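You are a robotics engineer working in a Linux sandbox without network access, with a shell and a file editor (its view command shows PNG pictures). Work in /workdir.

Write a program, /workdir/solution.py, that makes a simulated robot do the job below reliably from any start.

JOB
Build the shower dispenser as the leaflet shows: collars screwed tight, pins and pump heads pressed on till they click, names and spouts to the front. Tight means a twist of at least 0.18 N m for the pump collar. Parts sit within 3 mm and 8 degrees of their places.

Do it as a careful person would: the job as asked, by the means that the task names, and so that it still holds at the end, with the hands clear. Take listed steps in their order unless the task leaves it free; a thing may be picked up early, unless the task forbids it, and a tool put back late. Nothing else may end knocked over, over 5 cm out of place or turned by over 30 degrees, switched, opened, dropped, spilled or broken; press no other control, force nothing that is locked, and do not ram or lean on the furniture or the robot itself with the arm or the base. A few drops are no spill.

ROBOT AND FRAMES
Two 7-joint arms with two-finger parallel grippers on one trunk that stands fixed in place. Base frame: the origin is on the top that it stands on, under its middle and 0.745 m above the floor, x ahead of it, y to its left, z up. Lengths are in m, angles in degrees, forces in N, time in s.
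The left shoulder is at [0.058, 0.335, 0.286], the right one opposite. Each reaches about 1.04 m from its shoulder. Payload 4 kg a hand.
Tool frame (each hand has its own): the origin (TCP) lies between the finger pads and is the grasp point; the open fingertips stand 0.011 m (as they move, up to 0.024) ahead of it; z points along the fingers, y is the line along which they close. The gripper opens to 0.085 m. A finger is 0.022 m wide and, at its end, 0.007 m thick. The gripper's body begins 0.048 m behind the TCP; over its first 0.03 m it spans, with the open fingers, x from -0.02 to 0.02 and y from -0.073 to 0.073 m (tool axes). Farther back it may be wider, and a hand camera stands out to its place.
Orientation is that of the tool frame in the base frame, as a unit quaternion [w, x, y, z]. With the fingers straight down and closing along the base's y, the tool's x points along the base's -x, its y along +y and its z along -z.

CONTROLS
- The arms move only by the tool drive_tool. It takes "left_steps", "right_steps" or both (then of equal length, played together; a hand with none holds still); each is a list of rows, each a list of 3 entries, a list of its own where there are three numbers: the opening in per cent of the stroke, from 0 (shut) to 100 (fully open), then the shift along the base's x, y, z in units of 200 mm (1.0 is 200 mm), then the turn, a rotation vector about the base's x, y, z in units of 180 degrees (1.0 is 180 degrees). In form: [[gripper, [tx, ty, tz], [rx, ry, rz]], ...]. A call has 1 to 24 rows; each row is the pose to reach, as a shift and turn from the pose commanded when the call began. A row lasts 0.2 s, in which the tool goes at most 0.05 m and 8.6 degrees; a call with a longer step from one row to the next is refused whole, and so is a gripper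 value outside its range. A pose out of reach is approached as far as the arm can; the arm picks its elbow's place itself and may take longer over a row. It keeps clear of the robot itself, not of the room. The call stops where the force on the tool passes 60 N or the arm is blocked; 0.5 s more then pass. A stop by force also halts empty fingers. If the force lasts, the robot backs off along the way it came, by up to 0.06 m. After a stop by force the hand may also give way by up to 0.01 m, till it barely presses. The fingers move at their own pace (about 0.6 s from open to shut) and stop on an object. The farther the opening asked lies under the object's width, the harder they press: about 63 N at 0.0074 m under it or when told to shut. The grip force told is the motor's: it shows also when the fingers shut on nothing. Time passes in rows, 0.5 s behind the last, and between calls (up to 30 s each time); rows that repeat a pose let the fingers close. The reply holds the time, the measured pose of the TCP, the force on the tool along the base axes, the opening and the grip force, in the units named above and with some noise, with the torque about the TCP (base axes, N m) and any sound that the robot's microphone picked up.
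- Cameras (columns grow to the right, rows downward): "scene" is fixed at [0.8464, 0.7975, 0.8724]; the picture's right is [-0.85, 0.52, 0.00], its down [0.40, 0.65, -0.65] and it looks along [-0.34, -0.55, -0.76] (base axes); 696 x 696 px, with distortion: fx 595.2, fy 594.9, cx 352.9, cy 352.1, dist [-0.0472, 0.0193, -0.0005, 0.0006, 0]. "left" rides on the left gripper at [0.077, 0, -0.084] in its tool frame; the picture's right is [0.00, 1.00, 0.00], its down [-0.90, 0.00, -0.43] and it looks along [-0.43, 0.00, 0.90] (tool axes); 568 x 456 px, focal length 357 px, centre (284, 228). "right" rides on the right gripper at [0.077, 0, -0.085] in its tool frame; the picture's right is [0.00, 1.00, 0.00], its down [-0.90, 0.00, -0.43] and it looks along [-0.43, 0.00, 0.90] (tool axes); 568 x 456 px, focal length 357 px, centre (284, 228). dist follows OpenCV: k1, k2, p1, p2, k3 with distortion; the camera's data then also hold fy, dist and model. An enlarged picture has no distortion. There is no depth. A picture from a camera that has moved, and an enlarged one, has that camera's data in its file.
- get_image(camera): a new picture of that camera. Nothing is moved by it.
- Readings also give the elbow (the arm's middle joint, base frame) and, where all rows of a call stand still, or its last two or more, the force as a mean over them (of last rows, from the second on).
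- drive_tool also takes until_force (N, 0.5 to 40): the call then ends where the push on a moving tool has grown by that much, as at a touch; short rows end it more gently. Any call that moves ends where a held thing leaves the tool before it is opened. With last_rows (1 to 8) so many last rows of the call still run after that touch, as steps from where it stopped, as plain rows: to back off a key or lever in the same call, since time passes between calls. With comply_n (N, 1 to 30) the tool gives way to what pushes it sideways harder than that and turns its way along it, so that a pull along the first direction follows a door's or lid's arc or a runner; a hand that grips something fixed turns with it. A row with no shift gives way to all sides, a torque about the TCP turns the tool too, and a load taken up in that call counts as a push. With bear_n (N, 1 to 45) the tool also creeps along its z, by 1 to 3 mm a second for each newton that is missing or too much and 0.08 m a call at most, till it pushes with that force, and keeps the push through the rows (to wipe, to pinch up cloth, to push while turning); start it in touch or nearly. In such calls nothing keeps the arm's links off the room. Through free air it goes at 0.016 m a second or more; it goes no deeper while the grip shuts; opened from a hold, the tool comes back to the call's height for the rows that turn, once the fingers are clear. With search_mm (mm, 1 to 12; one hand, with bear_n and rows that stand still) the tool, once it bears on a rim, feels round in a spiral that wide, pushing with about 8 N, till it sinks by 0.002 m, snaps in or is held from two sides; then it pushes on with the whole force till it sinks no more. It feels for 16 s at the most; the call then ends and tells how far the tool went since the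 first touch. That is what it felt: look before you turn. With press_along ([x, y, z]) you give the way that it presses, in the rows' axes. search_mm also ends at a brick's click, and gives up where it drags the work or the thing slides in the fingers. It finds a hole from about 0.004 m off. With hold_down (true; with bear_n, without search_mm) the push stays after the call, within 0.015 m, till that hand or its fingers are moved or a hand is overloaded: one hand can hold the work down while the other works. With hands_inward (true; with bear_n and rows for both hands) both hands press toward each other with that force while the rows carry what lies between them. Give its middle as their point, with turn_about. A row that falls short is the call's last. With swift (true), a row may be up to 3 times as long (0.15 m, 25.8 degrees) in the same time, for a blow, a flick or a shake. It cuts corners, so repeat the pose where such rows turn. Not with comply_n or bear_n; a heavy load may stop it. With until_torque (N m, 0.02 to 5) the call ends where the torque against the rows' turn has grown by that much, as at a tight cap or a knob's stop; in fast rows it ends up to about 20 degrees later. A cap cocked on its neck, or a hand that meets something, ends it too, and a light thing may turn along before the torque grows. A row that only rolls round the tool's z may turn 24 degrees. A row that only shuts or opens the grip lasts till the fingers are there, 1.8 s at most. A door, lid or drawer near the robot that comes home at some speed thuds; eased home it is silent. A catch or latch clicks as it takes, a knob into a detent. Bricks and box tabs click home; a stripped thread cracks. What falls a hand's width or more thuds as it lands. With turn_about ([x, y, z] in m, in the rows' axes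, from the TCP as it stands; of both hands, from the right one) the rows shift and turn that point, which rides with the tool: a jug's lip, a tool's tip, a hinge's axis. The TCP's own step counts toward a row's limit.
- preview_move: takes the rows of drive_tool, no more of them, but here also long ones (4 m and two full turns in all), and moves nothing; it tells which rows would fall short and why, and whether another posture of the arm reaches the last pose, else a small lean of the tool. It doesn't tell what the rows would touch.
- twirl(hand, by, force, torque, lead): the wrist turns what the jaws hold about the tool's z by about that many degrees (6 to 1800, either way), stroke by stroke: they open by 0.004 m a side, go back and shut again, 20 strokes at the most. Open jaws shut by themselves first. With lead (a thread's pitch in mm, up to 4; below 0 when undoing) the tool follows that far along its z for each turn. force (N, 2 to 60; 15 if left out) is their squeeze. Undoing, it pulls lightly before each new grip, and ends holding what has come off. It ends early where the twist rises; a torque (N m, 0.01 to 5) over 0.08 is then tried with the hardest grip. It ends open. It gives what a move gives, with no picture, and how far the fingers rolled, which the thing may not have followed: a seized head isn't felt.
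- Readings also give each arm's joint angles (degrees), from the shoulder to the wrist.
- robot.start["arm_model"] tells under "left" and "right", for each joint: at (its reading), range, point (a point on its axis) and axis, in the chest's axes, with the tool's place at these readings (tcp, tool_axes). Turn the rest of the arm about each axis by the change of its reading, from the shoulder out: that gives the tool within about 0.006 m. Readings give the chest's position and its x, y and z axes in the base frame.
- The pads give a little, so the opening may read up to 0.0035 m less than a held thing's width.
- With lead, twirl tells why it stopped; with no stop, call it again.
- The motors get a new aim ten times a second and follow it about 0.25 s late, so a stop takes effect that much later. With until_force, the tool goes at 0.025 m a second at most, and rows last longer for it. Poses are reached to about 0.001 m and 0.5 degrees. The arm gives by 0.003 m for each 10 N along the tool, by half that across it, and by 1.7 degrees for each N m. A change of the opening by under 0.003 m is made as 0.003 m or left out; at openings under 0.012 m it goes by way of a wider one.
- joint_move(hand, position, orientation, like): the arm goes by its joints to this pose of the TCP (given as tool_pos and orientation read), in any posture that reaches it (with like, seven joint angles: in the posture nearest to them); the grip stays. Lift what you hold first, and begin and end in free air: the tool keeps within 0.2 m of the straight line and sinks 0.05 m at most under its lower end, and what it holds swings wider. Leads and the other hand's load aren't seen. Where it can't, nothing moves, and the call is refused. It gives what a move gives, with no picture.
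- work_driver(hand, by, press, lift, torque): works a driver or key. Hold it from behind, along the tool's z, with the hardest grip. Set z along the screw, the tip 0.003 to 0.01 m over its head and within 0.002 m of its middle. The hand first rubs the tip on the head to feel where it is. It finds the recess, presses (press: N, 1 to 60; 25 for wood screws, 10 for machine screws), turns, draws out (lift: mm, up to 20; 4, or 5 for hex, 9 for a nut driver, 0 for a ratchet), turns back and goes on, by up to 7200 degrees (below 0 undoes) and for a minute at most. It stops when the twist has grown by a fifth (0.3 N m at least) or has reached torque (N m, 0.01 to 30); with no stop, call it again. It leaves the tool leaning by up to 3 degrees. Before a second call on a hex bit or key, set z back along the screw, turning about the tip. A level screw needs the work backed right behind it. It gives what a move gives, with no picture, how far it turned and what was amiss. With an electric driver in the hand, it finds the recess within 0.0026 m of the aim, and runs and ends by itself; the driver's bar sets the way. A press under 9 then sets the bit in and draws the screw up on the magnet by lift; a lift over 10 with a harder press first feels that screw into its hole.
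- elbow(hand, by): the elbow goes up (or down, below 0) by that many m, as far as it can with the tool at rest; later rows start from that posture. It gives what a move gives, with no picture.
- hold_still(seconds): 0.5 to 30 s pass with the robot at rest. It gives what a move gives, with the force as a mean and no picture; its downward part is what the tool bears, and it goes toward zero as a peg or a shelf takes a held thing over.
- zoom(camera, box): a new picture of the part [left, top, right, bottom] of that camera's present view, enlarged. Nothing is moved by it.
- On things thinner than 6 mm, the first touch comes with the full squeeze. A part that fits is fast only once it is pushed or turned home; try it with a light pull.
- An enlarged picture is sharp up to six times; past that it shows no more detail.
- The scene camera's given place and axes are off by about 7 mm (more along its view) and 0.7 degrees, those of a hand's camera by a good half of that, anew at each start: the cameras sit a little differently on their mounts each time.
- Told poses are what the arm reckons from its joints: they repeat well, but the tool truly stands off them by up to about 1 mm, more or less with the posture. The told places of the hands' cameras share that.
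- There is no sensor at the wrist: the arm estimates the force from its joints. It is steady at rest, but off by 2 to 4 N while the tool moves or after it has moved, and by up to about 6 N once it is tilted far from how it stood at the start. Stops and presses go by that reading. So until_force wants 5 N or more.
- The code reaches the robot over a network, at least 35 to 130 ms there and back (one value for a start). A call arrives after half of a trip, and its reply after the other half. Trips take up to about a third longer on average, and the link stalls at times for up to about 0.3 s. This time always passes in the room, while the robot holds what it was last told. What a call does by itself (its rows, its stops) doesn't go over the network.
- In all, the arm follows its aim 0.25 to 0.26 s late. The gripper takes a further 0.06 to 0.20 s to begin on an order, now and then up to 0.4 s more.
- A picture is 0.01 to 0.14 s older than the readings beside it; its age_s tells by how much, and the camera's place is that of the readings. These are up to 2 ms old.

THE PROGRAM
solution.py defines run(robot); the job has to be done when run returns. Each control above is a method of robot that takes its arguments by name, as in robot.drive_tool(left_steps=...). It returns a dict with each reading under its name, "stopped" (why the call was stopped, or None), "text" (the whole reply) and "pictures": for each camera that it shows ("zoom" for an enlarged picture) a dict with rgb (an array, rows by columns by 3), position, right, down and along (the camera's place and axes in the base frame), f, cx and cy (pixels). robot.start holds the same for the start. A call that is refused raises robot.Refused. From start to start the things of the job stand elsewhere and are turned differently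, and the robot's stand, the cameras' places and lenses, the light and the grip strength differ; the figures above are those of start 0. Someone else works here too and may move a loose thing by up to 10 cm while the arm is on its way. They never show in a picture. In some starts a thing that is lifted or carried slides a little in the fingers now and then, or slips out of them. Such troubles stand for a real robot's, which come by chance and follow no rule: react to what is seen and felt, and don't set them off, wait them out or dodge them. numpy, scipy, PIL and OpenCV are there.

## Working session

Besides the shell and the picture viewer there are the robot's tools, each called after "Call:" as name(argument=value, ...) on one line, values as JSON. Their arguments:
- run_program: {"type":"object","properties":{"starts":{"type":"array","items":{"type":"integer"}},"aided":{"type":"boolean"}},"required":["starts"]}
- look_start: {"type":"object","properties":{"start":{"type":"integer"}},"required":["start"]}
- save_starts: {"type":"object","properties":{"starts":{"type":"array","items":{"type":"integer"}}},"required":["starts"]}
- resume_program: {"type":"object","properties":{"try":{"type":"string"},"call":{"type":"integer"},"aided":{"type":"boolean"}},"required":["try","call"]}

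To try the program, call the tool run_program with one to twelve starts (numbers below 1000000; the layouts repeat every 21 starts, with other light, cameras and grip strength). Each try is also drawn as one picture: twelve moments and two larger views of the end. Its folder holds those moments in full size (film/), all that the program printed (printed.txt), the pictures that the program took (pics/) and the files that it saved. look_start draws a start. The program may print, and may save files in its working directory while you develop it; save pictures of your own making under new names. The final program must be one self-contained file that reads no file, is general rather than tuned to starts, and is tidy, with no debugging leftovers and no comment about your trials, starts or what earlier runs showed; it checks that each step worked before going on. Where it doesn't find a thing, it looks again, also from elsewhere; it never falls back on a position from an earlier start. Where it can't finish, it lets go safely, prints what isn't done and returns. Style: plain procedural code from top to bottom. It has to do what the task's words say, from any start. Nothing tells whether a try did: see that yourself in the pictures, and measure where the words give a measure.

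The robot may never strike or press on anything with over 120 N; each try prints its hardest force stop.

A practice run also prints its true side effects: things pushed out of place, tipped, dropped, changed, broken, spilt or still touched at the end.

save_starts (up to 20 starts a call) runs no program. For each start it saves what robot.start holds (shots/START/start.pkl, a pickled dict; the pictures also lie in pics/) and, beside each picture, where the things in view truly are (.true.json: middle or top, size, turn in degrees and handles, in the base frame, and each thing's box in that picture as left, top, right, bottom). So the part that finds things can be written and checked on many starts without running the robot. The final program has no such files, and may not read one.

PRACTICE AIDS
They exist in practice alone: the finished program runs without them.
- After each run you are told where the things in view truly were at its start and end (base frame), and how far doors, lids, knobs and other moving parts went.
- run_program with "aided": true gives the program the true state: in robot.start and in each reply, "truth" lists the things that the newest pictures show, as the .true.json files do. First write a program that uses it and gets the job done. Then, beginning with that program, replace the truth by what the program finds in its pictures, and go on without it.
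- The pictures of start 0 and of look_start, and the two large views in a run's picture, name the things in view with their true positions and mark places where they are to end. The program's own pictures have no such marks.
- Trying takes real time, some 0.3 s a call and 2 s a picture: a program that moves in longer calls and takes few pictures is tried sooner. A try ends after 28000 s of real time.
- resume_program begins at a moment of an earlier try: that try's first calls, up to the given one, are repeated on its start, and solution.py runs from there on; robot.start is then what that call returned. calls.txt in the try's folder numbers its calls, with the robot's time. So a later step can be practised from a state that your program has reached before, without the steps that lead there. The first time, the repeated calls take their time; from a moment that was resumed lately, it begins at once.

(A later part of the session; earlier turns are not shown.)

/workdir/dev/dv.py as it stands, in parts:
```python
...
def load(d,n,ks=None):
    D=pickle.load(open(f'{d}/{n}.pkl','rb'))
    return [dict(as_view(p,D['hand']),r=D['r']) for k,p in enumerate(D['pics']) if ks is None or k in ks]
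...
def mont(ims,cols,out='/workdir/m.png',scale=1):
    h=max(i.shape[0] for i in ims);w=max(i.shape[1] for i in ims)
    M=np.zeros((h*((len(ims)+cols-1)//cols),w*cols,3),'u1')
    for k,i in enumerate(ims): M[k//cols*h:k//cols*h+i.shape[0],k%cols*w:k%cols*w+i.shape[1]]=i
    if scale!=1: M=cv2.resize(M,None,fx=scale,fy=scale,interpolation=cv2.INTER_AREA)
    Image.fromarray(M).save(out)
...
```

```bash
cd /workdir; cat dev/p1_geom.py dev/p3_fit.py dev/dv.py dev/mini.py
```

```text
# ---------------------------------------------------------------- frames

def unit(v):
    v = np.asarray(v, float)
    return v / np.maximum(np.linalg.norm(v, axis=-1, keepdims=True), 1e-12)


def frame(p=(0, 0, 0), rot=None):
    T = np.eye(4)
    T[:3, 3] = p
    if rot is not None:
        T[:3, :3] = rot
    return T


def shift(x, y, z):
    return frame((x, y, z))


def turn(axis, degrees):
    axis = np.eye(3)['xyz'.index(axis)] if isinstance(axis, str) else unit(axis)
    return frame(rot=cv2.Rodrigues(axis * np.radians(degrees))[0])


def inverse(T):
    return frame(-T[:3, :3].T @ T[:3, 3], T[:3, :3].T)


def apply(T, points):
    return np.asarray(points, float) @ T[:3, :3].T + T[:3, 3]


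def rotvec(rot):
    return Rotation.from_matrix(rot[:3, :3]).as_rotvec()


def angle(a, b):
    return float(np.degrees(np.arccos(np.clip(unit(a) @ unit(b), -1, 1))))


def heading(v):
    return float(np.degrees(np.arctan2(v[1], v[0])))


def wrap(degrees):
    return (degrees + 180) % 360 - 180


def nudge(T, twist):
    """Shift T and turn it about its own origin; both are given in the outer frame."""
    return frame(T[:3, 3] + twist[:3], cv2.Rodrigues(np.asarray(twist[3:6], float))[0] @ T[:3, :3])


def gap(A, B):
    """Distance in mm and angle in degrees between two frames."""
    return float(np.linalg.norm(A[:3, 3] - B[:3, 3])), float(np.degrees(np.linalg.norm(rotvec(A[:3, :3] @ B[:3, :3].T))))


# ---------------------------------------------------------------- solids

def box(x0, x1, y0, y1, z0, z1, fillet=0.0, cut=False, edges=True):
    lo, hi = np.minimum([x0, y0, z0], [x1, y1, z1]), np.maximum([x0, y0, z0], [x1, y1, z1])
    return dict(round=False, lo=lo.astype(float), hi=hi.astype(float), fillet=fillet, cut=cut, edges=edges)


def rod(r, z0, z1, x=0.0, y=0.0, fillet=0.0, cut=False, edges=True):
    return dict(box(x - r, x + r, y - r, y + r, z0, z1, fillet, cut, edges), round=True)


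def depth_in(solid, points):
    """How deep the points lie in a solid (below zero: outside)."""
    half = (solid['hi'] - solid['lo']) / 2
    d = np.abs(points - (solid['hi'] + solid['lo']) / 2)
    if solid['round']:
        q = np.stack([np.hypot(d[..., 0], d[..., 1]) - half[0], d[..., 2] - half[2]], -1)
    else:
        q = d - half
    return -np.linalg.norm(np.maximum(q, 0), axis=-1) - np.minimum(q.max(-1), 0)


def filled(solids, points):
    inside = np.zeros(len(points), bool)
    for s in solids:
        hit = depth_in(s, points) > 0
        inside = inside & ~hit if s['cut'] else inside | hit
    return inside


def ray_span(solid, origin, rays, margin):
    """Where the rays origin + t * ray enter and leave a solid that is shrunk by margin."""
    lo, hi = solid['lo'] + margin, solid['hi'] - margin
    safe = np.where(np.abs(rays) < 1e-9, 1e-9, rays)
    a, b = (lo - origin) / safe, (hi - origin) / safe
    near, far = np.minimum(a, b), np.maximum(a, b)
    if not solid['round']:
        return near.max(1), far.min(1)
    o, d = origin[:2] - (lo[:2] + hi[:2]) / 2, safe[:, :2]
    dd, od = (d * d).sum(1), d @ o
    root = od ** 2 - dd * (o @ o - ((hi[0] - lo[0]) / 2) ** 2)
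    reach = np.sqrt(np.maximum(root, 0))
    enter, leave = np.maximum((-od - reach) / dd, near[:, 2]), np.minimum((-od + reach) / dd, far[:, 2])
    return enter, np.where(root > 0, leave, enter - 1)


def hidden(solids, eye, points, margin=0.25):
    """Which points the solids hide from the eye; all in the solids' frame."""
    rays = points - eye
    cuts = [ray_span(s, eye, rays, -abs(margin)) for s in solids if s['cut']]
    out = np.zeros(len(points), bool)
    for s in solids:
        if not s['cut']:
            enter, leave = ray_span(s, eye, rays, margin + (0.42 * s['fillet'] if margin > 0 else 0))
            leave = np.minimum(leave, 1)
            for a, b in cuts + cuts[::-1]:
                enter = np.where((a <= enter) & (b > enter), b, enter)
            out |= (enter < leave) & (leave > 0)
    return out


def shape(solids, step=2.0, keep=None):
    """Solids with samples of their edges: place, tangent, the normals of both faces, and radius."""
    rows, eye = [], np.eye(3)

    def add(points, tangent, n1, n2, radius, side=0):
        columns = [np.broadcast_to(v, points.shape) for v in (points, tangent, n1, n2)]
        rows.append(np.column_stack(columns + [np.full(len(points), radius), np.full(len(points), side)]))

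    def spread(a, b):
        n = max(int((b - a) / step + 0.37), 1)
        return a + (b - a) * (np.arange(n) + 0.5) / n

    for s in solids:
        if not s['edges']:
            continue
        middle, half, f = (s['lo'] + s['hi']) / 2, (s['hi'] - s['lo']) / 2, s['fillet']
        sign = -1 if s['cut'] else 1
        if s['round']:
            phi = np.linspace(0, 2 * np.pi, max(int(6.3 * half[0] / step + 0.37), 16), endpoint=False)
            out = np.column_stack([np.cos(phi), np.sin(phi), 0 * phi])
            for end in (-1, 1):
                add(middle + out * (half[0] - f) + eye[2] * end * (half[2] - f), np.cross(eye[2], out), out * sign, eye[2] * end, f)
                if not s['cut']:
                    add(middle + np.outer(spread(f - half[2], half[2] - f), eye[2]), eye[2], eye[0], eye[1], half[0], end)
            continue
        for k in range(3):
            i, j = (k + 1) % 3, (k + 2) % 3
            for a in (-1, 1):
                for b in (-1, 1):
                    corner = middle + eye[i] * a * (half[i] - f) + eye[j] * b * (half[j] - f)
                    flip = [sign if axis != 2 else 1 for axis in (i, j)]
                    add(corner + np.outer(spread(f - half[k], half[k] - f), eye[k]), eye[k], eye[i] * a * flip[0], eye[j] * b * flip[1], f)
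    rows = np.vstack(rows)
    P, n1, n2, radius, side = rows[:, :3], rows[:, 6:9], rows[:, 9:12], rows[:, 12:13], rows[:, 13]
    corner = P + radius * (n1 + n2)
    quarters = [filled(solids, corner + 0.2 * (a * n1 + b * n2)) for a, b in ((-1, -1), (-1, 1), (1, -1), (1, 1))]
    real = (side != 0) | (quarters[0] & ~quarters[1] & ~quarters[2] & ~quarters[3])
    if keep is not None:
        real &= keep(P)
    rows = rows[real]
    whole = [s for s in solids if not s['cut']]
    return dict(solids=solids, P=rows[:, :3], T=rows[:, 3:6], n1=rows[:, 6:9], n2=rows[:, 9:12], radius=rows[:, 12], side=rows[:, 13],
                lo=np.min([s['lo'] for s in whole], 0), hi=np.max([s['hi'] for s in whole], 0))


# ---------------------------------------------------------------- fitting shapes to pictures

EYES = {}


def as_view(picture, name):
    u, _, vt = np.linalg.svd(np.column_stack([picture['right'], picture['down'], picture['along']]))
    rgb = np.asarray(picture['rgb'])
    return dict(name=name, told=frame(np.array(picture['position']) * 1000, u @ vt), f=picture['f'],
                centre=np.array([picture['cx'], picture['cy']]) - 0.5, rgb=rgb,
                soft=cv2.GaussianBlur(np.sqrt(rgb.astype(np.float32) + 12) * 20, (0, 0), 0.8), blockers=[])


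def camera(view):
    return view['told'] @ EYES.get(view['name'], np.eye(4))


def project(view, points):
    c = apply(inverse(camera(view)), points)
    return c[..., :2] / np.maximum(c[..., 2:], 1e-3) * view['f'] + view['centre']


def on_level(view, pixels, z):
    """Where the rays through these pixels meet the level z."""
    C = camera(view)
    flat = (np.asarray(pixels, float) - view['centre']) / view['f']
    rays = np.concatenate([flat, np.ones_like(flat[..., :1])], -1) @ C[:3, :3].T
    return C[:3, 3] + rays * (z - C[2, 3]) / np.minimum(rays[..., 2:], -1e-3)


def in_picture(view, pixels, border=2):
    h, w = view['rgb'].shape[:2]
    return (pixels[..., 0] > border) & (pixels[..., 0] < w - 1 - border) & (pixels[..., 1] > border) & (pixels[..., 1] < h - 1 - border)


def sample(image, pixels):
    flat = pixels.reshape(-1, 2).astype(np.float32)
    flat = np.vstack([flat, np.zeros((-len(flat) % 1000, 2), np.float32)]).reshape(-1, 1000, 2)
    values = cv2.remap(image, flat, None, cv2.INTER_LINEAR, borderMode=cv2.BORDER_REPLICATE)
    return values.reshape((-1,) + image.shape[2:])[:pixels[..., 0].size].reshape(pixels.shape[:-1] + image.shape[2:])


def covered(view, points, others=()):
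    """Which points the fingers or the other shapes hide in this view."""
    eye, out = camera(view)[:3, 3], np.zeros(len(points), bool)
    for solids, T in list(view['blockers']) + list(others):
        back = inverse(T)
        out |= hidden(solids, apply(back, eye), apply(back, points))
    return out


def edge_points(view, body, T, others=()):
    """The visible edge samples of a shape at pose T: base points, pixels, outward picture normals, outline flags, indices."""
    eye = apply(inverse(T), camera(view)[:3, 3])
    P, tangent, n1, n2, radius, side = (body[k] for k in ('P', 'T', 'n1', 'n2', 'radius', 'side'))
    toward = unit(eye - P)
    across = unit(np.cross(tangent, toward))
    face1, face2 = (n1 * toward).sum(1) > 0, (n2 * toward).sum(1) > 0
    outline = (face1 != face2) | (side != 0)
    across *= np.where(side != 0, side, np.sign((across * (n1 + n2)).sum(1)) + 0.0)[:, None]
    index = np.flatnonzero((outline | (face1 & face2 & (radius < 0.9))) & (np.abs((tangent * toward).sum(1)) < 0.97))
    local = (P + radius[:, None] * np.where(outline[:, None], across, unit(n1 + n2)))[index]
    X = apply(T, local)
    pixels = project(view, X)
    ok = in_picture(view, pixels, 3)
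    ok[ok] = ~hidden(body['solids'], eye, local[ok]) & ~covered(view, X[ok], others)
    index, X, pixels = index[ok], X[ok], pixels[ok]
    along = project(view, X + 0.1 * tangent[index] @ T[:3, :3].T) - pixels
    normal = unit(np.column_stack([-along[:, 1], along[:, 0]]))
    outward = ((project(view, X + 0.1 * across[index] @ T[:3, :3].T) - pixels) * normal).sum(1)
    return X, pixels, normal * np.where(outward < 0, -1, 1)[:, None], outline[index], index


def find_edges(view, pixels, normal, reach):
    """Offset along each normal of the likeliest edge within reach pixels, and its strength."""
    steps = np.arange(-int(reach) - 3, int(reach) + 4)
    along = np.column_stack([-normal[:, 1], normal[:, 0]])
    line = pixels[:, None] + steps[:, None] * normal[:, None]
    profile = sum(sample(view['soft'], line + k * along[:, None]) for k in (-1.5, 0, 1.5)) / 3
    slope = np.linalg.norm(profile[:, 2:] - profile[:, :-2], axis=2) / 2
    left, middle, right = slope[:, :-2], slope[:, 1:-1], slope[:, 2:]
    offset = steps[2:-2] + 0.5 * (left - right) / np.minimum(left - 2 * middle + right, -1e-6)
    worth = np.where((middle > left) & (middle >= right), middle ** 0.7 * np.exp(-np.minimum((offset / reach) ** 2, 20)), 0)
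    best, rows = worth.argmax(1), np.arange(len(pixels))
    found = worth[rows, best] > 0
    return np.where(found, offset[rows, best], 0), np.where(found, middle[rows, best], 0)


def edge_rows(view, body, T, reach, others=()):
    """For each visible edge sample: its point, the way that it would move, how far (mm), and a weight."""
    X, pixels, normal, _, index = edge_points(view, body, T, others)
    if len(X) == 0:
        return X, X, np.zeros(0), np.zeros(0), index
    C = camera(view)
    local = apply(inverse(C), X)
    scale = view['f'] / local[:, 2]
    reach = max(reach * np.median(scale), 1.2)
    offset, strength = find_edges(view, pixels, normal, reach)
    way = np.column_stack([normal, -(normal * local[:, :2]).sum(1) / local[:, 2]]) @ C[:3, :3].T
    weight = np.clip((strength - 1.5) / 6, 0, 1) / (1 + (offset / (0.4 * reach)) ** 2) ** 2
    return X, way, offset / scale, weight, index


def fit(views, body, T, spread=(5, 5, 5, 5, 5, 5), reaches=(3, 2, 1.2, 0.7, 0.4, 0.3), others=(), axes=None, prior=None):
    """Move a shape till its edges lie on the pictures' edges.

    spread tells how far it may be from prior along and about the given axes (mm, degrees).
    Gives the pose, the share of its visible edges that were found, and their number.
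    """
    prior = T if prior is None else prior
    basis = np.kron(np.eye(2), np.eye(3) if axes is None else axes[:3, :3])
    sigma = np.maximum(np.r_[spread[:3], np.radians(spread[3:])], 1e-6)
    share, count = 0.0, 0
    for reach in reaches:
        X, way, error, weight, _ = (np.concatenate(c) for c in zip(*[edge_rows(v, body, T, reach, others) for v in views]))
        count = len(X)
        if count < 8:
            return T, 0.0, count
        J = np.column_stack([way, np.cross(X - T[:3, 3], way)]) @ basis
        off = np.r_[T[:3, 3] - prior[:3, 3], rotvec(T[:3, :3] @ prior[:3, :3].T)] @ basis
        w = weight / (0.35 + 0.5 * reach) ** 2
        step = np.linalg.solve(J.T @ (J * w[:, None]) + np.diag(sigma ** -2), J.T @ (w * error) - off / sigma ** 2)
        T = nudge(T, basis @ step)
        share = float(np.mean(np.minimum(weight * 2.5, 1)))
    return T, share, count


import numpy as np,cv2,pickle,glob,sys,time
from scipy.spatial.transform import Rotation
from PIL import Image
np.set_printoptions(precision=2,suppress=True,linewidth=170)
for _f in sorted(glob.glob('/workdir/dev/p[1-8]*.py')): exec(compile(open(_f).read(),_f,'exec'))
def load(d,n,ks=None):
    D=pickle.load(open(f'{d}/{n}.pkl','rb'))
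    return [dict(as_view(p,D['hand']),r=D['r']) for k,p in enumerate(D['pics']) if ks is None or k in ks]
def draw(view,items,others=(),s=1):
    im=cv2.resize(view['rgb'],None,fx=s,fy=s,interpolation=cv2.INTER_CUBIC)
    for body,T in items:
        X,px,n,o,i=edge_points(view,body,T,others)
        for p,oo in zip((px+.5)*s-.5,o): cv2.circle(im,tuple(int(round(a*16)) for a in p),8,(255,255,0) if oo else (255,0,255),-1,cv2.LINE_8,4)
    return im
def mont(ims,cols,out='/workdir/m.png',scale=1):
    h=max(i.shape[0] for i in ims);w=max(i.shape[1] for i in ims)
    M=np.zeros((h*((len(ims)+cols-1)//cols),w*cols,3),'u1')
    for k,i in enumerate(ims): M[k//cols*h:k//cols*h+i.shape[0],k%cols*w:k%cols*w+i.shape[1]]=i
    if scale!=1: M=cv2.resize(M,None,fx=scale,fy=scale,interpolation=cv2.INTER_AREA)
    Image.fromarray(M).save(out)
def six(T): return np.r_[T[:3,3],Rotation.from_matrix(T[:3,:3]).as_euler('xyz',degrees=True)]
def joint(items,reaches,eye='left',fixeye=False):
    """items: list of dict(views, make(params)->shape, par{}, free[], T, spread)"""
    for reach in reaches:
        n=6+sum(6+len(it.get('free',[])) for it in items);H=np.zeros((n,n));g=np.zeros(n);k=6;st=[]
        H[:6,:6]=np.diag(np.array([10,10,10,.02,.02,.02])**-2.)*(1e12 if fixeye else 1)
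        for it in items:
            free=it.get('free',[]);par=it.get('par',{});b=it['make'](**par);T=it['T'];m=6+len(free);db=[]
            for f in free:
                for e in (.002,-.002):
                    b2=it['make'](**dict(par,**{f:par[f]+e}))
                    if len(b2['P'])==len(b['P']):break
                else: b2=b
                db.append((b2,e))
            ws=[]
            for v in it['views']:
                X,way,e,w,idx=edge_rows(v,b,T,reach,it.get('others',()))
                if not len(X):continue
                C=camera(v);wl=way@C[:3,:3]
                J=np.zeros((len(X),n));J[:,:6]=-np.c_[wl,np.cross(apply(inverse(C),X),wl)]
                J[:,k:k+6]=np.c_[way,np.cross(X-T[:3,3],way)]
                for j,(b2,eps) in enumerate(db):
                    out=unit(X-apply(T,b['P'][idx]))
                    J[:,k+6+j]=((((b2['P']-b['P'])[idx]@T[:3,:3].T)+out*(b2['radius']-b['radius'])[idx,None])*way).sum(1)/eps
                ww=w/(.35+.5*reach)**2;H+=J.T@(J*ww[:,None]);g+=J.T@(ww*e);ws.append(np.c_[w,e])
            sp=np.array(it.get('spread',[5]*6),float);sp[3:]=np.radians(sp[3:])
            H[k:k+m,k:k+m]+=np.diag(np.r_[np.maximum(sp,1e-6),np.full(len(free),1.)]**-2);k+=m
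            ws=np.vstack(ws);st.append((round(np.minimum(ws[:,0]*2.5,1).mean(),2).item(),round(np.sqrt((ws[:,0]*ws[:,1]**2).sum()/ws[:,0].sum()),3).item()))
        x=np.linalg.solve(H,g);sd=np.sqrt(np.diag(np.linalg.inv(H)));EYES[eye]=EYES.get(eye,np.eye(4))@nudge(np.eye(4),x[:6]);k=6
        for it in items:
            it['T']=nudge(it['T'],x[k:k+6]);k+=6;it['sd']={}
            for f in it.get('free',[]): it['par'][f]+=x[k];it['sd'][f]=sd[k];k+=1
    print('eye',six(EYES[eye]),st)
    for it in items: print('  ',it.get('name',''),six(it['T']),' '.join('%s=%.2f(%.2f)'%(f,it['par'][f],it['sd'][f]) for f in it.get('free',[])))
import numpy as np, pickle, time
from scipy.spatial.transform import Rotation as Ro
S={}
def down(yaw,tilt=0):
    return Ro.from_euler('z',yaw,degrees=True).as_matrix()@np.diag([-1.,1,-1])@Ro.from_euler('y',tilt,degrees=True).as_matrix()
def pose(h):
    r=S['r'];q=r[h+'_orientation']
    return np.array(r[h+'_tool_pos']),Ro.from_quat([q[1],q[2],q[3],q[0]]).as_matrix()
def go(h,p,R,g=100,**kw):
    for it in range(4):
        p0,R0=pose(h);d=np.array(p)-p0;w=Ro.from_matrix(R@R0.T).as_rotvec()
        n=int(max(np.linalg.norm(d)/.045,np.degrees(np.linalg.norm(w))/8))+1
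        m=min(n,24)
        S['r']=S['robot'].drive_tool(**{h+'_steps':[[g,list(d*k/n/.2),list(w*k/n/np.pi)] for k in range(1,m+1)]},**kw)
        if S['r']['stopped']: print('stopped',S['r']['stopped']);break
        if n<=24:break
def shot(h,name,boxes=()):
    out=[]
    for b in [None]+list(boxes):
        r=S['robot'].get_image(camera=h) if b is None else S['robot'].zoom(camera=h,box=list(b))
        out.append(r['pictures'][h if b is None else 'zoom'])
    pickle.dump(dict(pics=out,r={k:v for k,v in S['r'].items() if k!='pictures'},hand=h),open(name+'.pkl','wb'))
def aim(h,t,yaw,dist,tilt=0,g=100):
    R=down(yaw,tilt);al=R@np.array([-.43,0,.903]);c=R@np.array([.077,0,-.084])
    go(h,np.array(t)-al*dist-c,R,g)
```

```bash
cd /workdir; cat dev/m4.py dev/m7.py dev/m8.py dev/mont.py; cat solution.py; ls runs runs/008_start21; python -c "
import pickle;print(pickle.load(open('dev/base2.pkl','rb')));print(pickle.load(open('dev/eye21.pkl','rb')))"
```

```text
exec(open('/workdir/dev/dv.py').read())
d='runs/008_start21'
def bar(L=112,W=18,H=6,R=13,p=62,r=4.2,q=100): return shape([box(-W,W,-L,L,0,H)]+[rod(R,0,H,0,y,cut=True) for y in(-p,0,p)]+[rod(r,0,H,0,y,cut=True) for y in(-q,q)])
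BP=dict(xb=27,xf=86,L=112,hp=6,px=23,pi=85,po=112,ph=68,br=10,bh=88,by=100,hr=4.5,fw=27,fh=30,wh=50,dv=8,dy=31,dh=33,f0=36,f1=86,fy=94.5,fz=12,g0=39,g1=83,gy=91.3,kz=22,k0=32.5,k1=35,ka=22.8,kb=25.5,kc=18.5)
def base(xb,xf,L,hp,px,pi,po,ph,br,bh,by,hr,fw,fh,wh,dv,dy,dh,f0,f1,fy,fz,g0,g1,gy,kz,k0,k1,ka,kb,kc):
    S=[box(-xb,xf,-L,L,0,hp),box(f0,f1,-fy,fy,hp,fz),box(g0,g1,-gy,gy,hp,fz,cut=True),box(px,fw,-L,L,hp,fh),box(-xb,-px,-L,L,hp,wh)]
    for s in(-1,1):
        S+=[box(-px,px,s*pi,s*po,hp,ph),rod(br,ph,bh,0,s*by),rod(hr,bh-1,bh,0,s*by,cut=True),box(-px,px,s*dy-dv,s*dy+dv,hp,dh)]
        for y in(-62,0,62): S+=[box(fw,k1,y+s*ka,y+s*kb,hp,kz),box(k0,k1,y+s*kc,y+s*ka,hp,kz)]
    return shape(S)
if __name__=='__main__':
  pad=lambda v:[([box(-12,12,s*42,s*55,-30,11),box(-20,20,s*42,s*80,-90,-8)],v['told']@inverse(frame((76.75,0,-85),Rotation.from_euler('zyx',[90,-25.5,0],degrees=True).as_matrix()))) for s in(-1,1)]
  V=sum([load(d,'base%d'%k) for k in range(9)],[])
  for v in V:v['blockers']=pad(v)
  its=[dict(views=V[::5],make=bar,par={},T=shift(590,260,22)),dict(views=V[::5],make=base,par=BP,T=shift(435,260,12))]
  joint(its,[8,6,5,4,3,3,2,2,1.5,1.5])
  its[0]['views']=its[1]['views']=V
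  its[1]['free']=list(BP)
  joint(its,[2,2,1.5,1.5,1,1,1,.7,.7,.5,.5,.5])
  pickle.dump((EYES,its[1]['par'],its[1]['T']),open('dev/base.pkl','wb'))
  mont([draw(V[k],[(base(**BP),its[1]['T'])]) for k in (1,2,7,11,31,33)],3)
__name__='x';exec(open('/workdir/dev/m4.py').read())
EYES.update(pickle.load(open('dev/base2.pkl','rb'))[0])
M=frame((76.75,0,-85),Rotation.from_euler('zyx',[90,-25.5,0],degrees=True).as_matrix())
def pads(g,tip,t=6.6,L=37.5,w=11):
    return shape([box(-w,w,s*g,s*(g+t),tip-L,tip) for s in(-1,1)],1.,keep=lambda P:~((P[:,2]>tip-4)&(abs(P[:,0])>w-4))&~((abs(P[:,1])>g+2)&(P[:,0]<w-1)&(P[:,2]<tip-1)))
its=[]
for g,tip in((100,11),(75,17),(50,21),(25,23),(0,24)):
    V=load(d,'fing%d'%g)
    for v in V: v['told']=M
    its.append(dict(name=V[0]['r']['left_gripper_width'],views=V[1:],make=pads,par=dict(g=max(V[0]['r']['left_gripper_width']*500,.3),tip=tip,t=6.6,L=37.5,w=11),T=np.eye(4),spread=[0]*6,free=['tip']))
joint(its,[3,3,2,2,1.5,1,1],fixeye=True)
for it in its: it['free']=['tip','g','t','L'];it['spread']=[1,1,0,0,0,1]
joint(its,[1.5,1.5,1,1,1,.7,.7,.5,.5,.3,.3],fixeye=True)
mont([draw(it['views'][k],[(pads(**it['par']),it['T'])]) for it,k in zip([its[0],its[0],its[1],its[2],its[3],its[4]],(0,1,0,2,2,2))],3)
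__name__='x';exec(open('/workdir/dev/m4.py').read())
EYES.update(pickle.load(open('dev/base2.pkl','rb'))[0])
M=frame((76.75,0,-85),Rotation.from_euler('zyx',[90,-25.5,0],degrees=True).as_matrix())
def pads(g,tip,t=6.6,L=37.5,w=11):
    return shape([box(-w,w,s*g,s*(g+t),tip-L,tip) for s in(-1,1)],1.,keep=lambda P:~((P[:,2]>tip-4)&(abs(P[:,0])>w-4))&~((abs(P[:,1])>g+2)&(P[:,0]<w-1)&(P[:,2]<tip-1)))
its=[]
for g in(100,75,50,25):
    V=load(d,'fing%d'%g);w=V[0]['r']['left_gripper_width']*500
    for v in V: v['told']=M
    its.append(dict(name=w,views=V[1:],make=pads,par=dict(g=w+.05,tip=np.sqrt(57.15**2-(w-6)**2)-33.1),T=np.eye(4),spread=[0]*6,free=[]))
E0=EYES['left'].copy()
for it in its:
    EYES['left']=E0.copy();joint([it],[1,1,.7,.5,.5,.3,.3,.3,.3])
joint(its,[1,1,.7,.5,.5,.3,.3,.3,.3])
pickle.dump(EYES,open('dev/eye21.pkl','wb'))
pad=lambda v:[([box(-12,12,s*42,s*55,-30,11),box(-20,20,s*42,s*80,-90,-8)],v['told']@inverse(M)) for s in(-1,1)]
V=sum([load(d,'base%d'%k) for k in range(9)],[])
for v in V:v['blockers']=pad(v)
BP=pickle.load(open('dev/base2.pkl','rb'))[1]
for i in range(0,45,5):
    T,s,c=fit(V[i:i+5],base(**BP),shift(434.3,260.8,11.7),reaches=(1.5,1,1,.7,.7,.5,.5,.4));print(six(T),round(s,2))
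ims=[]
for n in 'pump collar head pin plate bottle'.split():
    for k in (0,2): ims.append(load(d,n+str(k))[1]['rgb'])
mont(ims,4,scale=.75)
import pickle,sys,numpy as np
from PIL import Image
def mont(ims,cols,out,scale=1):
    h=max(i.shape[0] for i in ims);w=max(i.shape[1] for i in ims)
    M=np.zeros((h*((len(ims)+cols-1)//cols),w*cols,3),'u1')
    for k,i in enumerate(ims): M[k//cols*h:k//cols*h+i.shape[0],k%cols*w:k%cols*w+i.shape[1]]=i
    im=Image.fromarray(M)
    if scale!=1: im=im.resize((int(im.width*scale),int(im.height*scale)),Image.LANCZOS)
    im.save(out)
if __name__=='__main__':
    d=sys.argv[1];ims=[]
    for a in sys.argv[3:]:
        n,k=a.split(':');ims.append(pickle.load(open(f'{d}/{n}.pkl','rb'))['pics'][int(k)]['rgb'])
    mont(ims,int(sys.argv[2]),'/workdir/m.png')
import numpy as np, pickle, time
from scipy.spatial.transform import Rotation as Ro
S={}
def down(yaw,tilt=0):
    return Ro.from_euler('z',yaw,degrees=True).as_matrix()@np.diag([-1.,1,-1])@Ro.from_euler('y',tilt,degrees=True).as_matrix()
def pose(h):
    r=S['r'];q=r[h+'_orientation']
    return np.array(r[h+'_tool_pos']),Ro.from_quat([q[1],q[2],q[3],q[0]]).as_matrix()
def go(h,p,R,g=100,**kw):
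    for it in range(4):
        p0,R0=pose(h);d=np.array(p)-p0;w=Ro.from_matrix(R@R0.T).as_rotvec()
        n=int(max(np.linalg.norm(d)/.045,np.degrees(np.linalg.norm(w))/8))+1
        m=min(n,24)
        S['r']=S['robot'].drive_tool(**{h+'_steps':[[g,list(d*k/n/.2),list(w*k/n/np.pi)] for k in range(1,m+1)]},**kw)
        if S['r']['stopped']: print('stopped',S['r']['stopped']);break
        if n<=24:break
def shot(h,name,boxes=()):
    out=[]
    for b in [None]+list(boxes):
        r=S['robot'].get_image(camera=h) if b is None else S['robot'].zoom(camera=h,box=list(b))
        out.append(r['pictures'][h if b is None else 'zoom'])
    pickle.dump(dict(pics=out,r={k:v for k,v in S['r'].items() if k!='pictures'},hand=h),open(name+'.pkl','wb'))
def aim(h,t,yaw,dist,tilt=0,g=100):
    R=down(yaw,tilt);al=R@np.array([-.43,0,.903]);c=R@np.array([.077,0,-.084])
    go(h,np.array(t)-al*dist-c,R,g)
def run(robot):
    S['robot']=robot;S['r']=robot.start
    h='left'
    def sh(n,B):
        S['r']=robot.hold_still(seconds=.8);shot(h,n,B)
    Q=[(60,60,310,260),(260,60,510,260),(60,200,310,400),(260,200,510,400)]
    C=[(222,178,346,278)]
    go(h,[.5,.45,.3],down(-90))
    for k,(yaw,tilt) in enumerate([(-90,0),(-135,0),(-180,0),(-225,0),(-270,0),(-270,25),(-180,25),(-90,25),(-90,-15)]):
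        aim(h,[.47,.26,.05],yaw,.28,tilt);sh('base%d'%k,Q)
    go(h,[.6,.5,.2],down(-100))
    for g in (100,75,50,25,0):
        for k in range(2): go(h,[.55,.75,.2],down(-100),g)
        sh('fing%d'%g,[(40,240,284,436),(284,240,528,436),(180,240,388,420)])
    for n,t in dict(pump=[.4,.517,.12],collar=[.465,.517,.025],head=[.555,.517,.02],pin=[.61,.435,.035],bar=[.59,.26,.03],grid=[.572,-.016,.03],plate=[.605,.085,.03],trough=[.468,0,.02],bottle=[.4,.085,.095]).items():
        for k,(yaw,tilt) in enumerate([(-170,0),(-90,20),(-60,-15),(-250,-10)]):
            if n in('grid','plate','trough') and k==3: yaw,tilt=-130,0
            p,R=pose(h);go(h,[p[0],p[1],max(p[2],.2)],R)
            aim(h,t,yaw,.27 if t[2]<.05 else .22,tilt);sh('%s%d'%(n,k),[(130,100,438,356)] if n in('bar','trough','grid') else [(189,152,379,304)] if n=='bottle' else C)
runs:
001_start0
004_start9
005_start0
006_start0
007_start0
007_start2
008_start21

runs/008_start21:
bar0.pkl
bar1.pkl
bar2.pkl
bar3.pkl
base0.pkl
base1.pkl
base2.pkl
base3.pkl
base4.pkl
base5.pkl
base6.pkl
base7.pkl
base8.pkl
bottle0.pkl
bottle1.pkl
bottle2.pkl
bottle3.pkl
calls.txt
collar0.pkl
collar1.pkl
collar2.pkl
collar3.pkl
film
film.png
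fing0.pkl
fing100.pkl
fing25.pkl
fing50.pkl
fing75.pkl
grid0.pkl
grid1.pkl
grid2.pkl
grid3.pkl
head0.pkl
head1.pkl
head2.pkl
head3.pkl
pics
pin0.pkl
pin1.pkl
pin2.pkl
pin3.pkl
plate0.pkl
plate1.pkl
plate2.pkl
plate3.pkl
printed.txt
pump0.pkl
pump1.pkl
pump2.pkl
pump3.pkl
solution.py
trough0.pkl
trough1.pkl
trough2.pkl
trough3.pkl
({'left': array([[ 9.99922456e-01, -1.24266863e-02,  8.11971502e-04,
        -4.20559685e-01],
       [ 1.24291846e-02,  9.99917800e-01, -3.14781672e-03,
        -4.48883989e-01],
       [-7.72787827e-04,  3.15766477e-03,  9.99994716e-01,
         3.88059676e+00],
       [ 0.00000000e+00,  0.00000000e+00,  0.00000000e+00,
         1.00000000e+00]])}, {'xb': np.float64(28.779292480356055), 'xf': np.float64(85.58969089570469), 'L': np.float64(111.62083251249527), 'hp': np.float64(5.533404024031054), 'px': np.float64(22.944251514740508), 'pi': np.float64(84.79780735369536), 'po': np.float64(111.72559377332936), 'ph': np.float64(69.68265423186904), 'br': np.float64(9.83791263944291), 'bh': np.float64(88.37154368266094), 'by': np.float64(100.05619979941982), 'hr': np.float64(4.518938888975278), 'fw': np.float64(27.041374455856936), 'fh': np.float64(33.79313340382826), 'wh': np.float64(51.670839557795226), 'dv': np.float64(7.981413322712452), 'dy': np.float64(31.021851069449145), 'dh': np.float64(33.56613127318906), 'f0': np.float64(34.75677879262658), 'f1': np.float64(85.92466716860045), 'fy': np.float64(94.6018653689994), 'fz': np.float64(11.72768378539466), 'g0': np.float64(37.17315687947672), 'g1': np.float64(83.26390157834318), 'gy': np.float64(91.13876083872015), 'kz': np.float64(25.80931095517305), 'k0': np.float64(33.11600088302173), 'k1': np.float64(35.72953420394422), 'ka': np.float64(22.78822801457215), 'kb': np.float64(25.857722095743267),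 'kc': np.float64(19.758353280621773)}, array([[ 9.99970293e-01,  7.70795020e-03, -6.81201466e-08,
         4.34267585e+02],
       [-7.70795020e-03,  9.99970293e-01, -7.92826174e-08,
         2.60867763e+02],
       [ 6.75070165e-08,  7.98053288e-08,  1.00000000e+00,
         1.17532399e+01],
       [ 0.00000000e+00,  0.00000000e+00,  0.00000000e+00,
         1.00000000e+00]]))
{'left': array([[ 9.99982701e-01, -5.47574189e-03,  2.14787950e-03,
        -7.83455834e-01],
       [ 5.48288960e-03,  9.99979404e-01, -3.33614586e-03,
        -6.52664530e-01],
       [-2.12956739e-03,  3.34786474e-03,  9.99992128e-01,
         3.48542602e+00],
       [ 0.00000000e+00,  0.00000000e+00,  0.00000000e+00,
         1.00000000e+00]])}
```

View /workdir/start0/pics/000_scene.png

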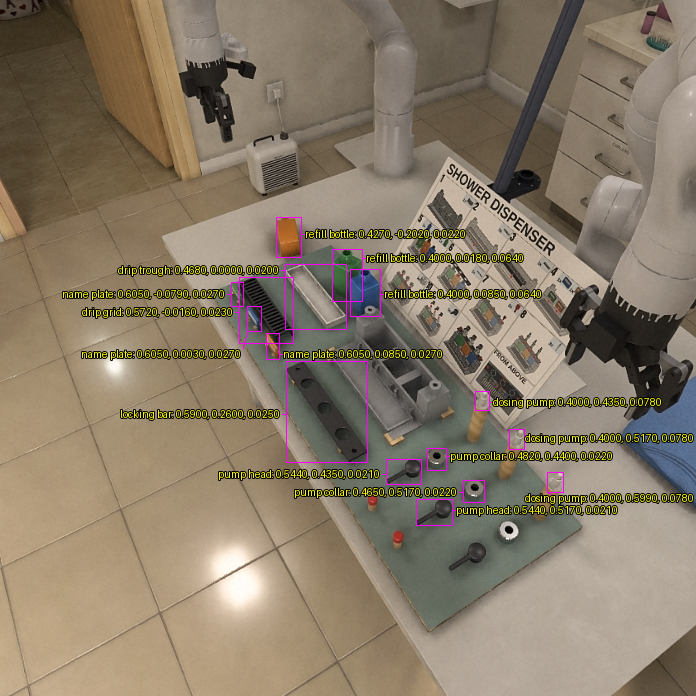

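View /workdir/leaf.png

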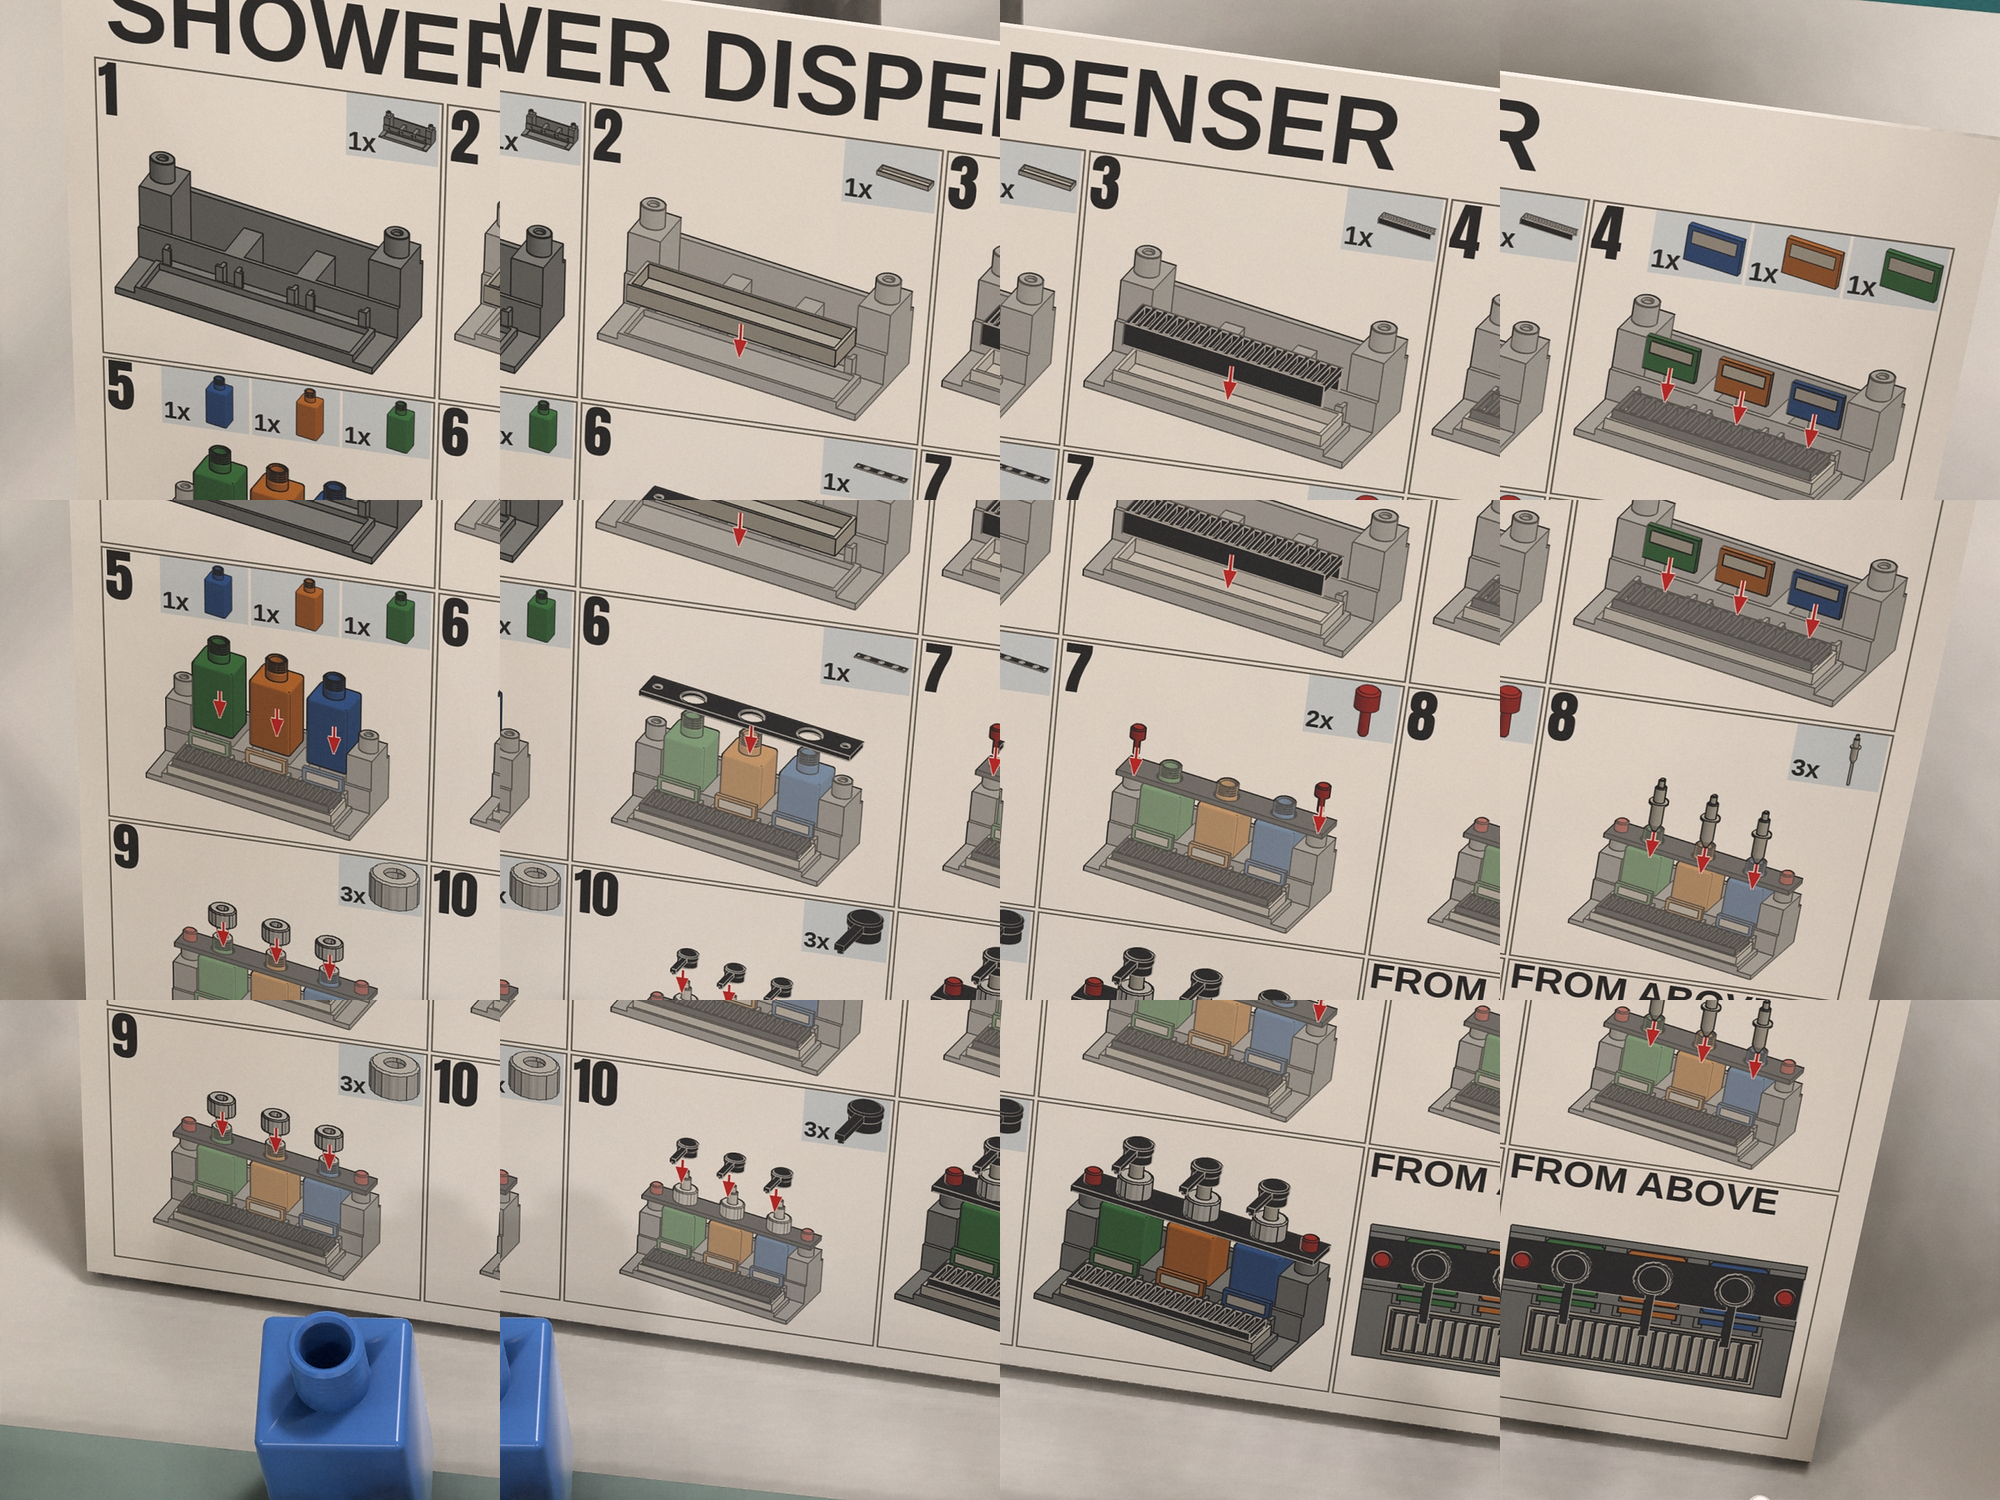

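```bash
cd /workdir; cat > dev/m9.py <<'E'
exec(open('/workdir/dev/dv.py').read())
d='runs/008_start21'
ims=[]
for n in 'pump collar head pin'.split():
    for k in range(4): ims.append(load(d,n+str(k))[1]['rgb'])
mont(ims,4,scale=.8)
E
python dev/m9.py
```

```text
(no output)
```

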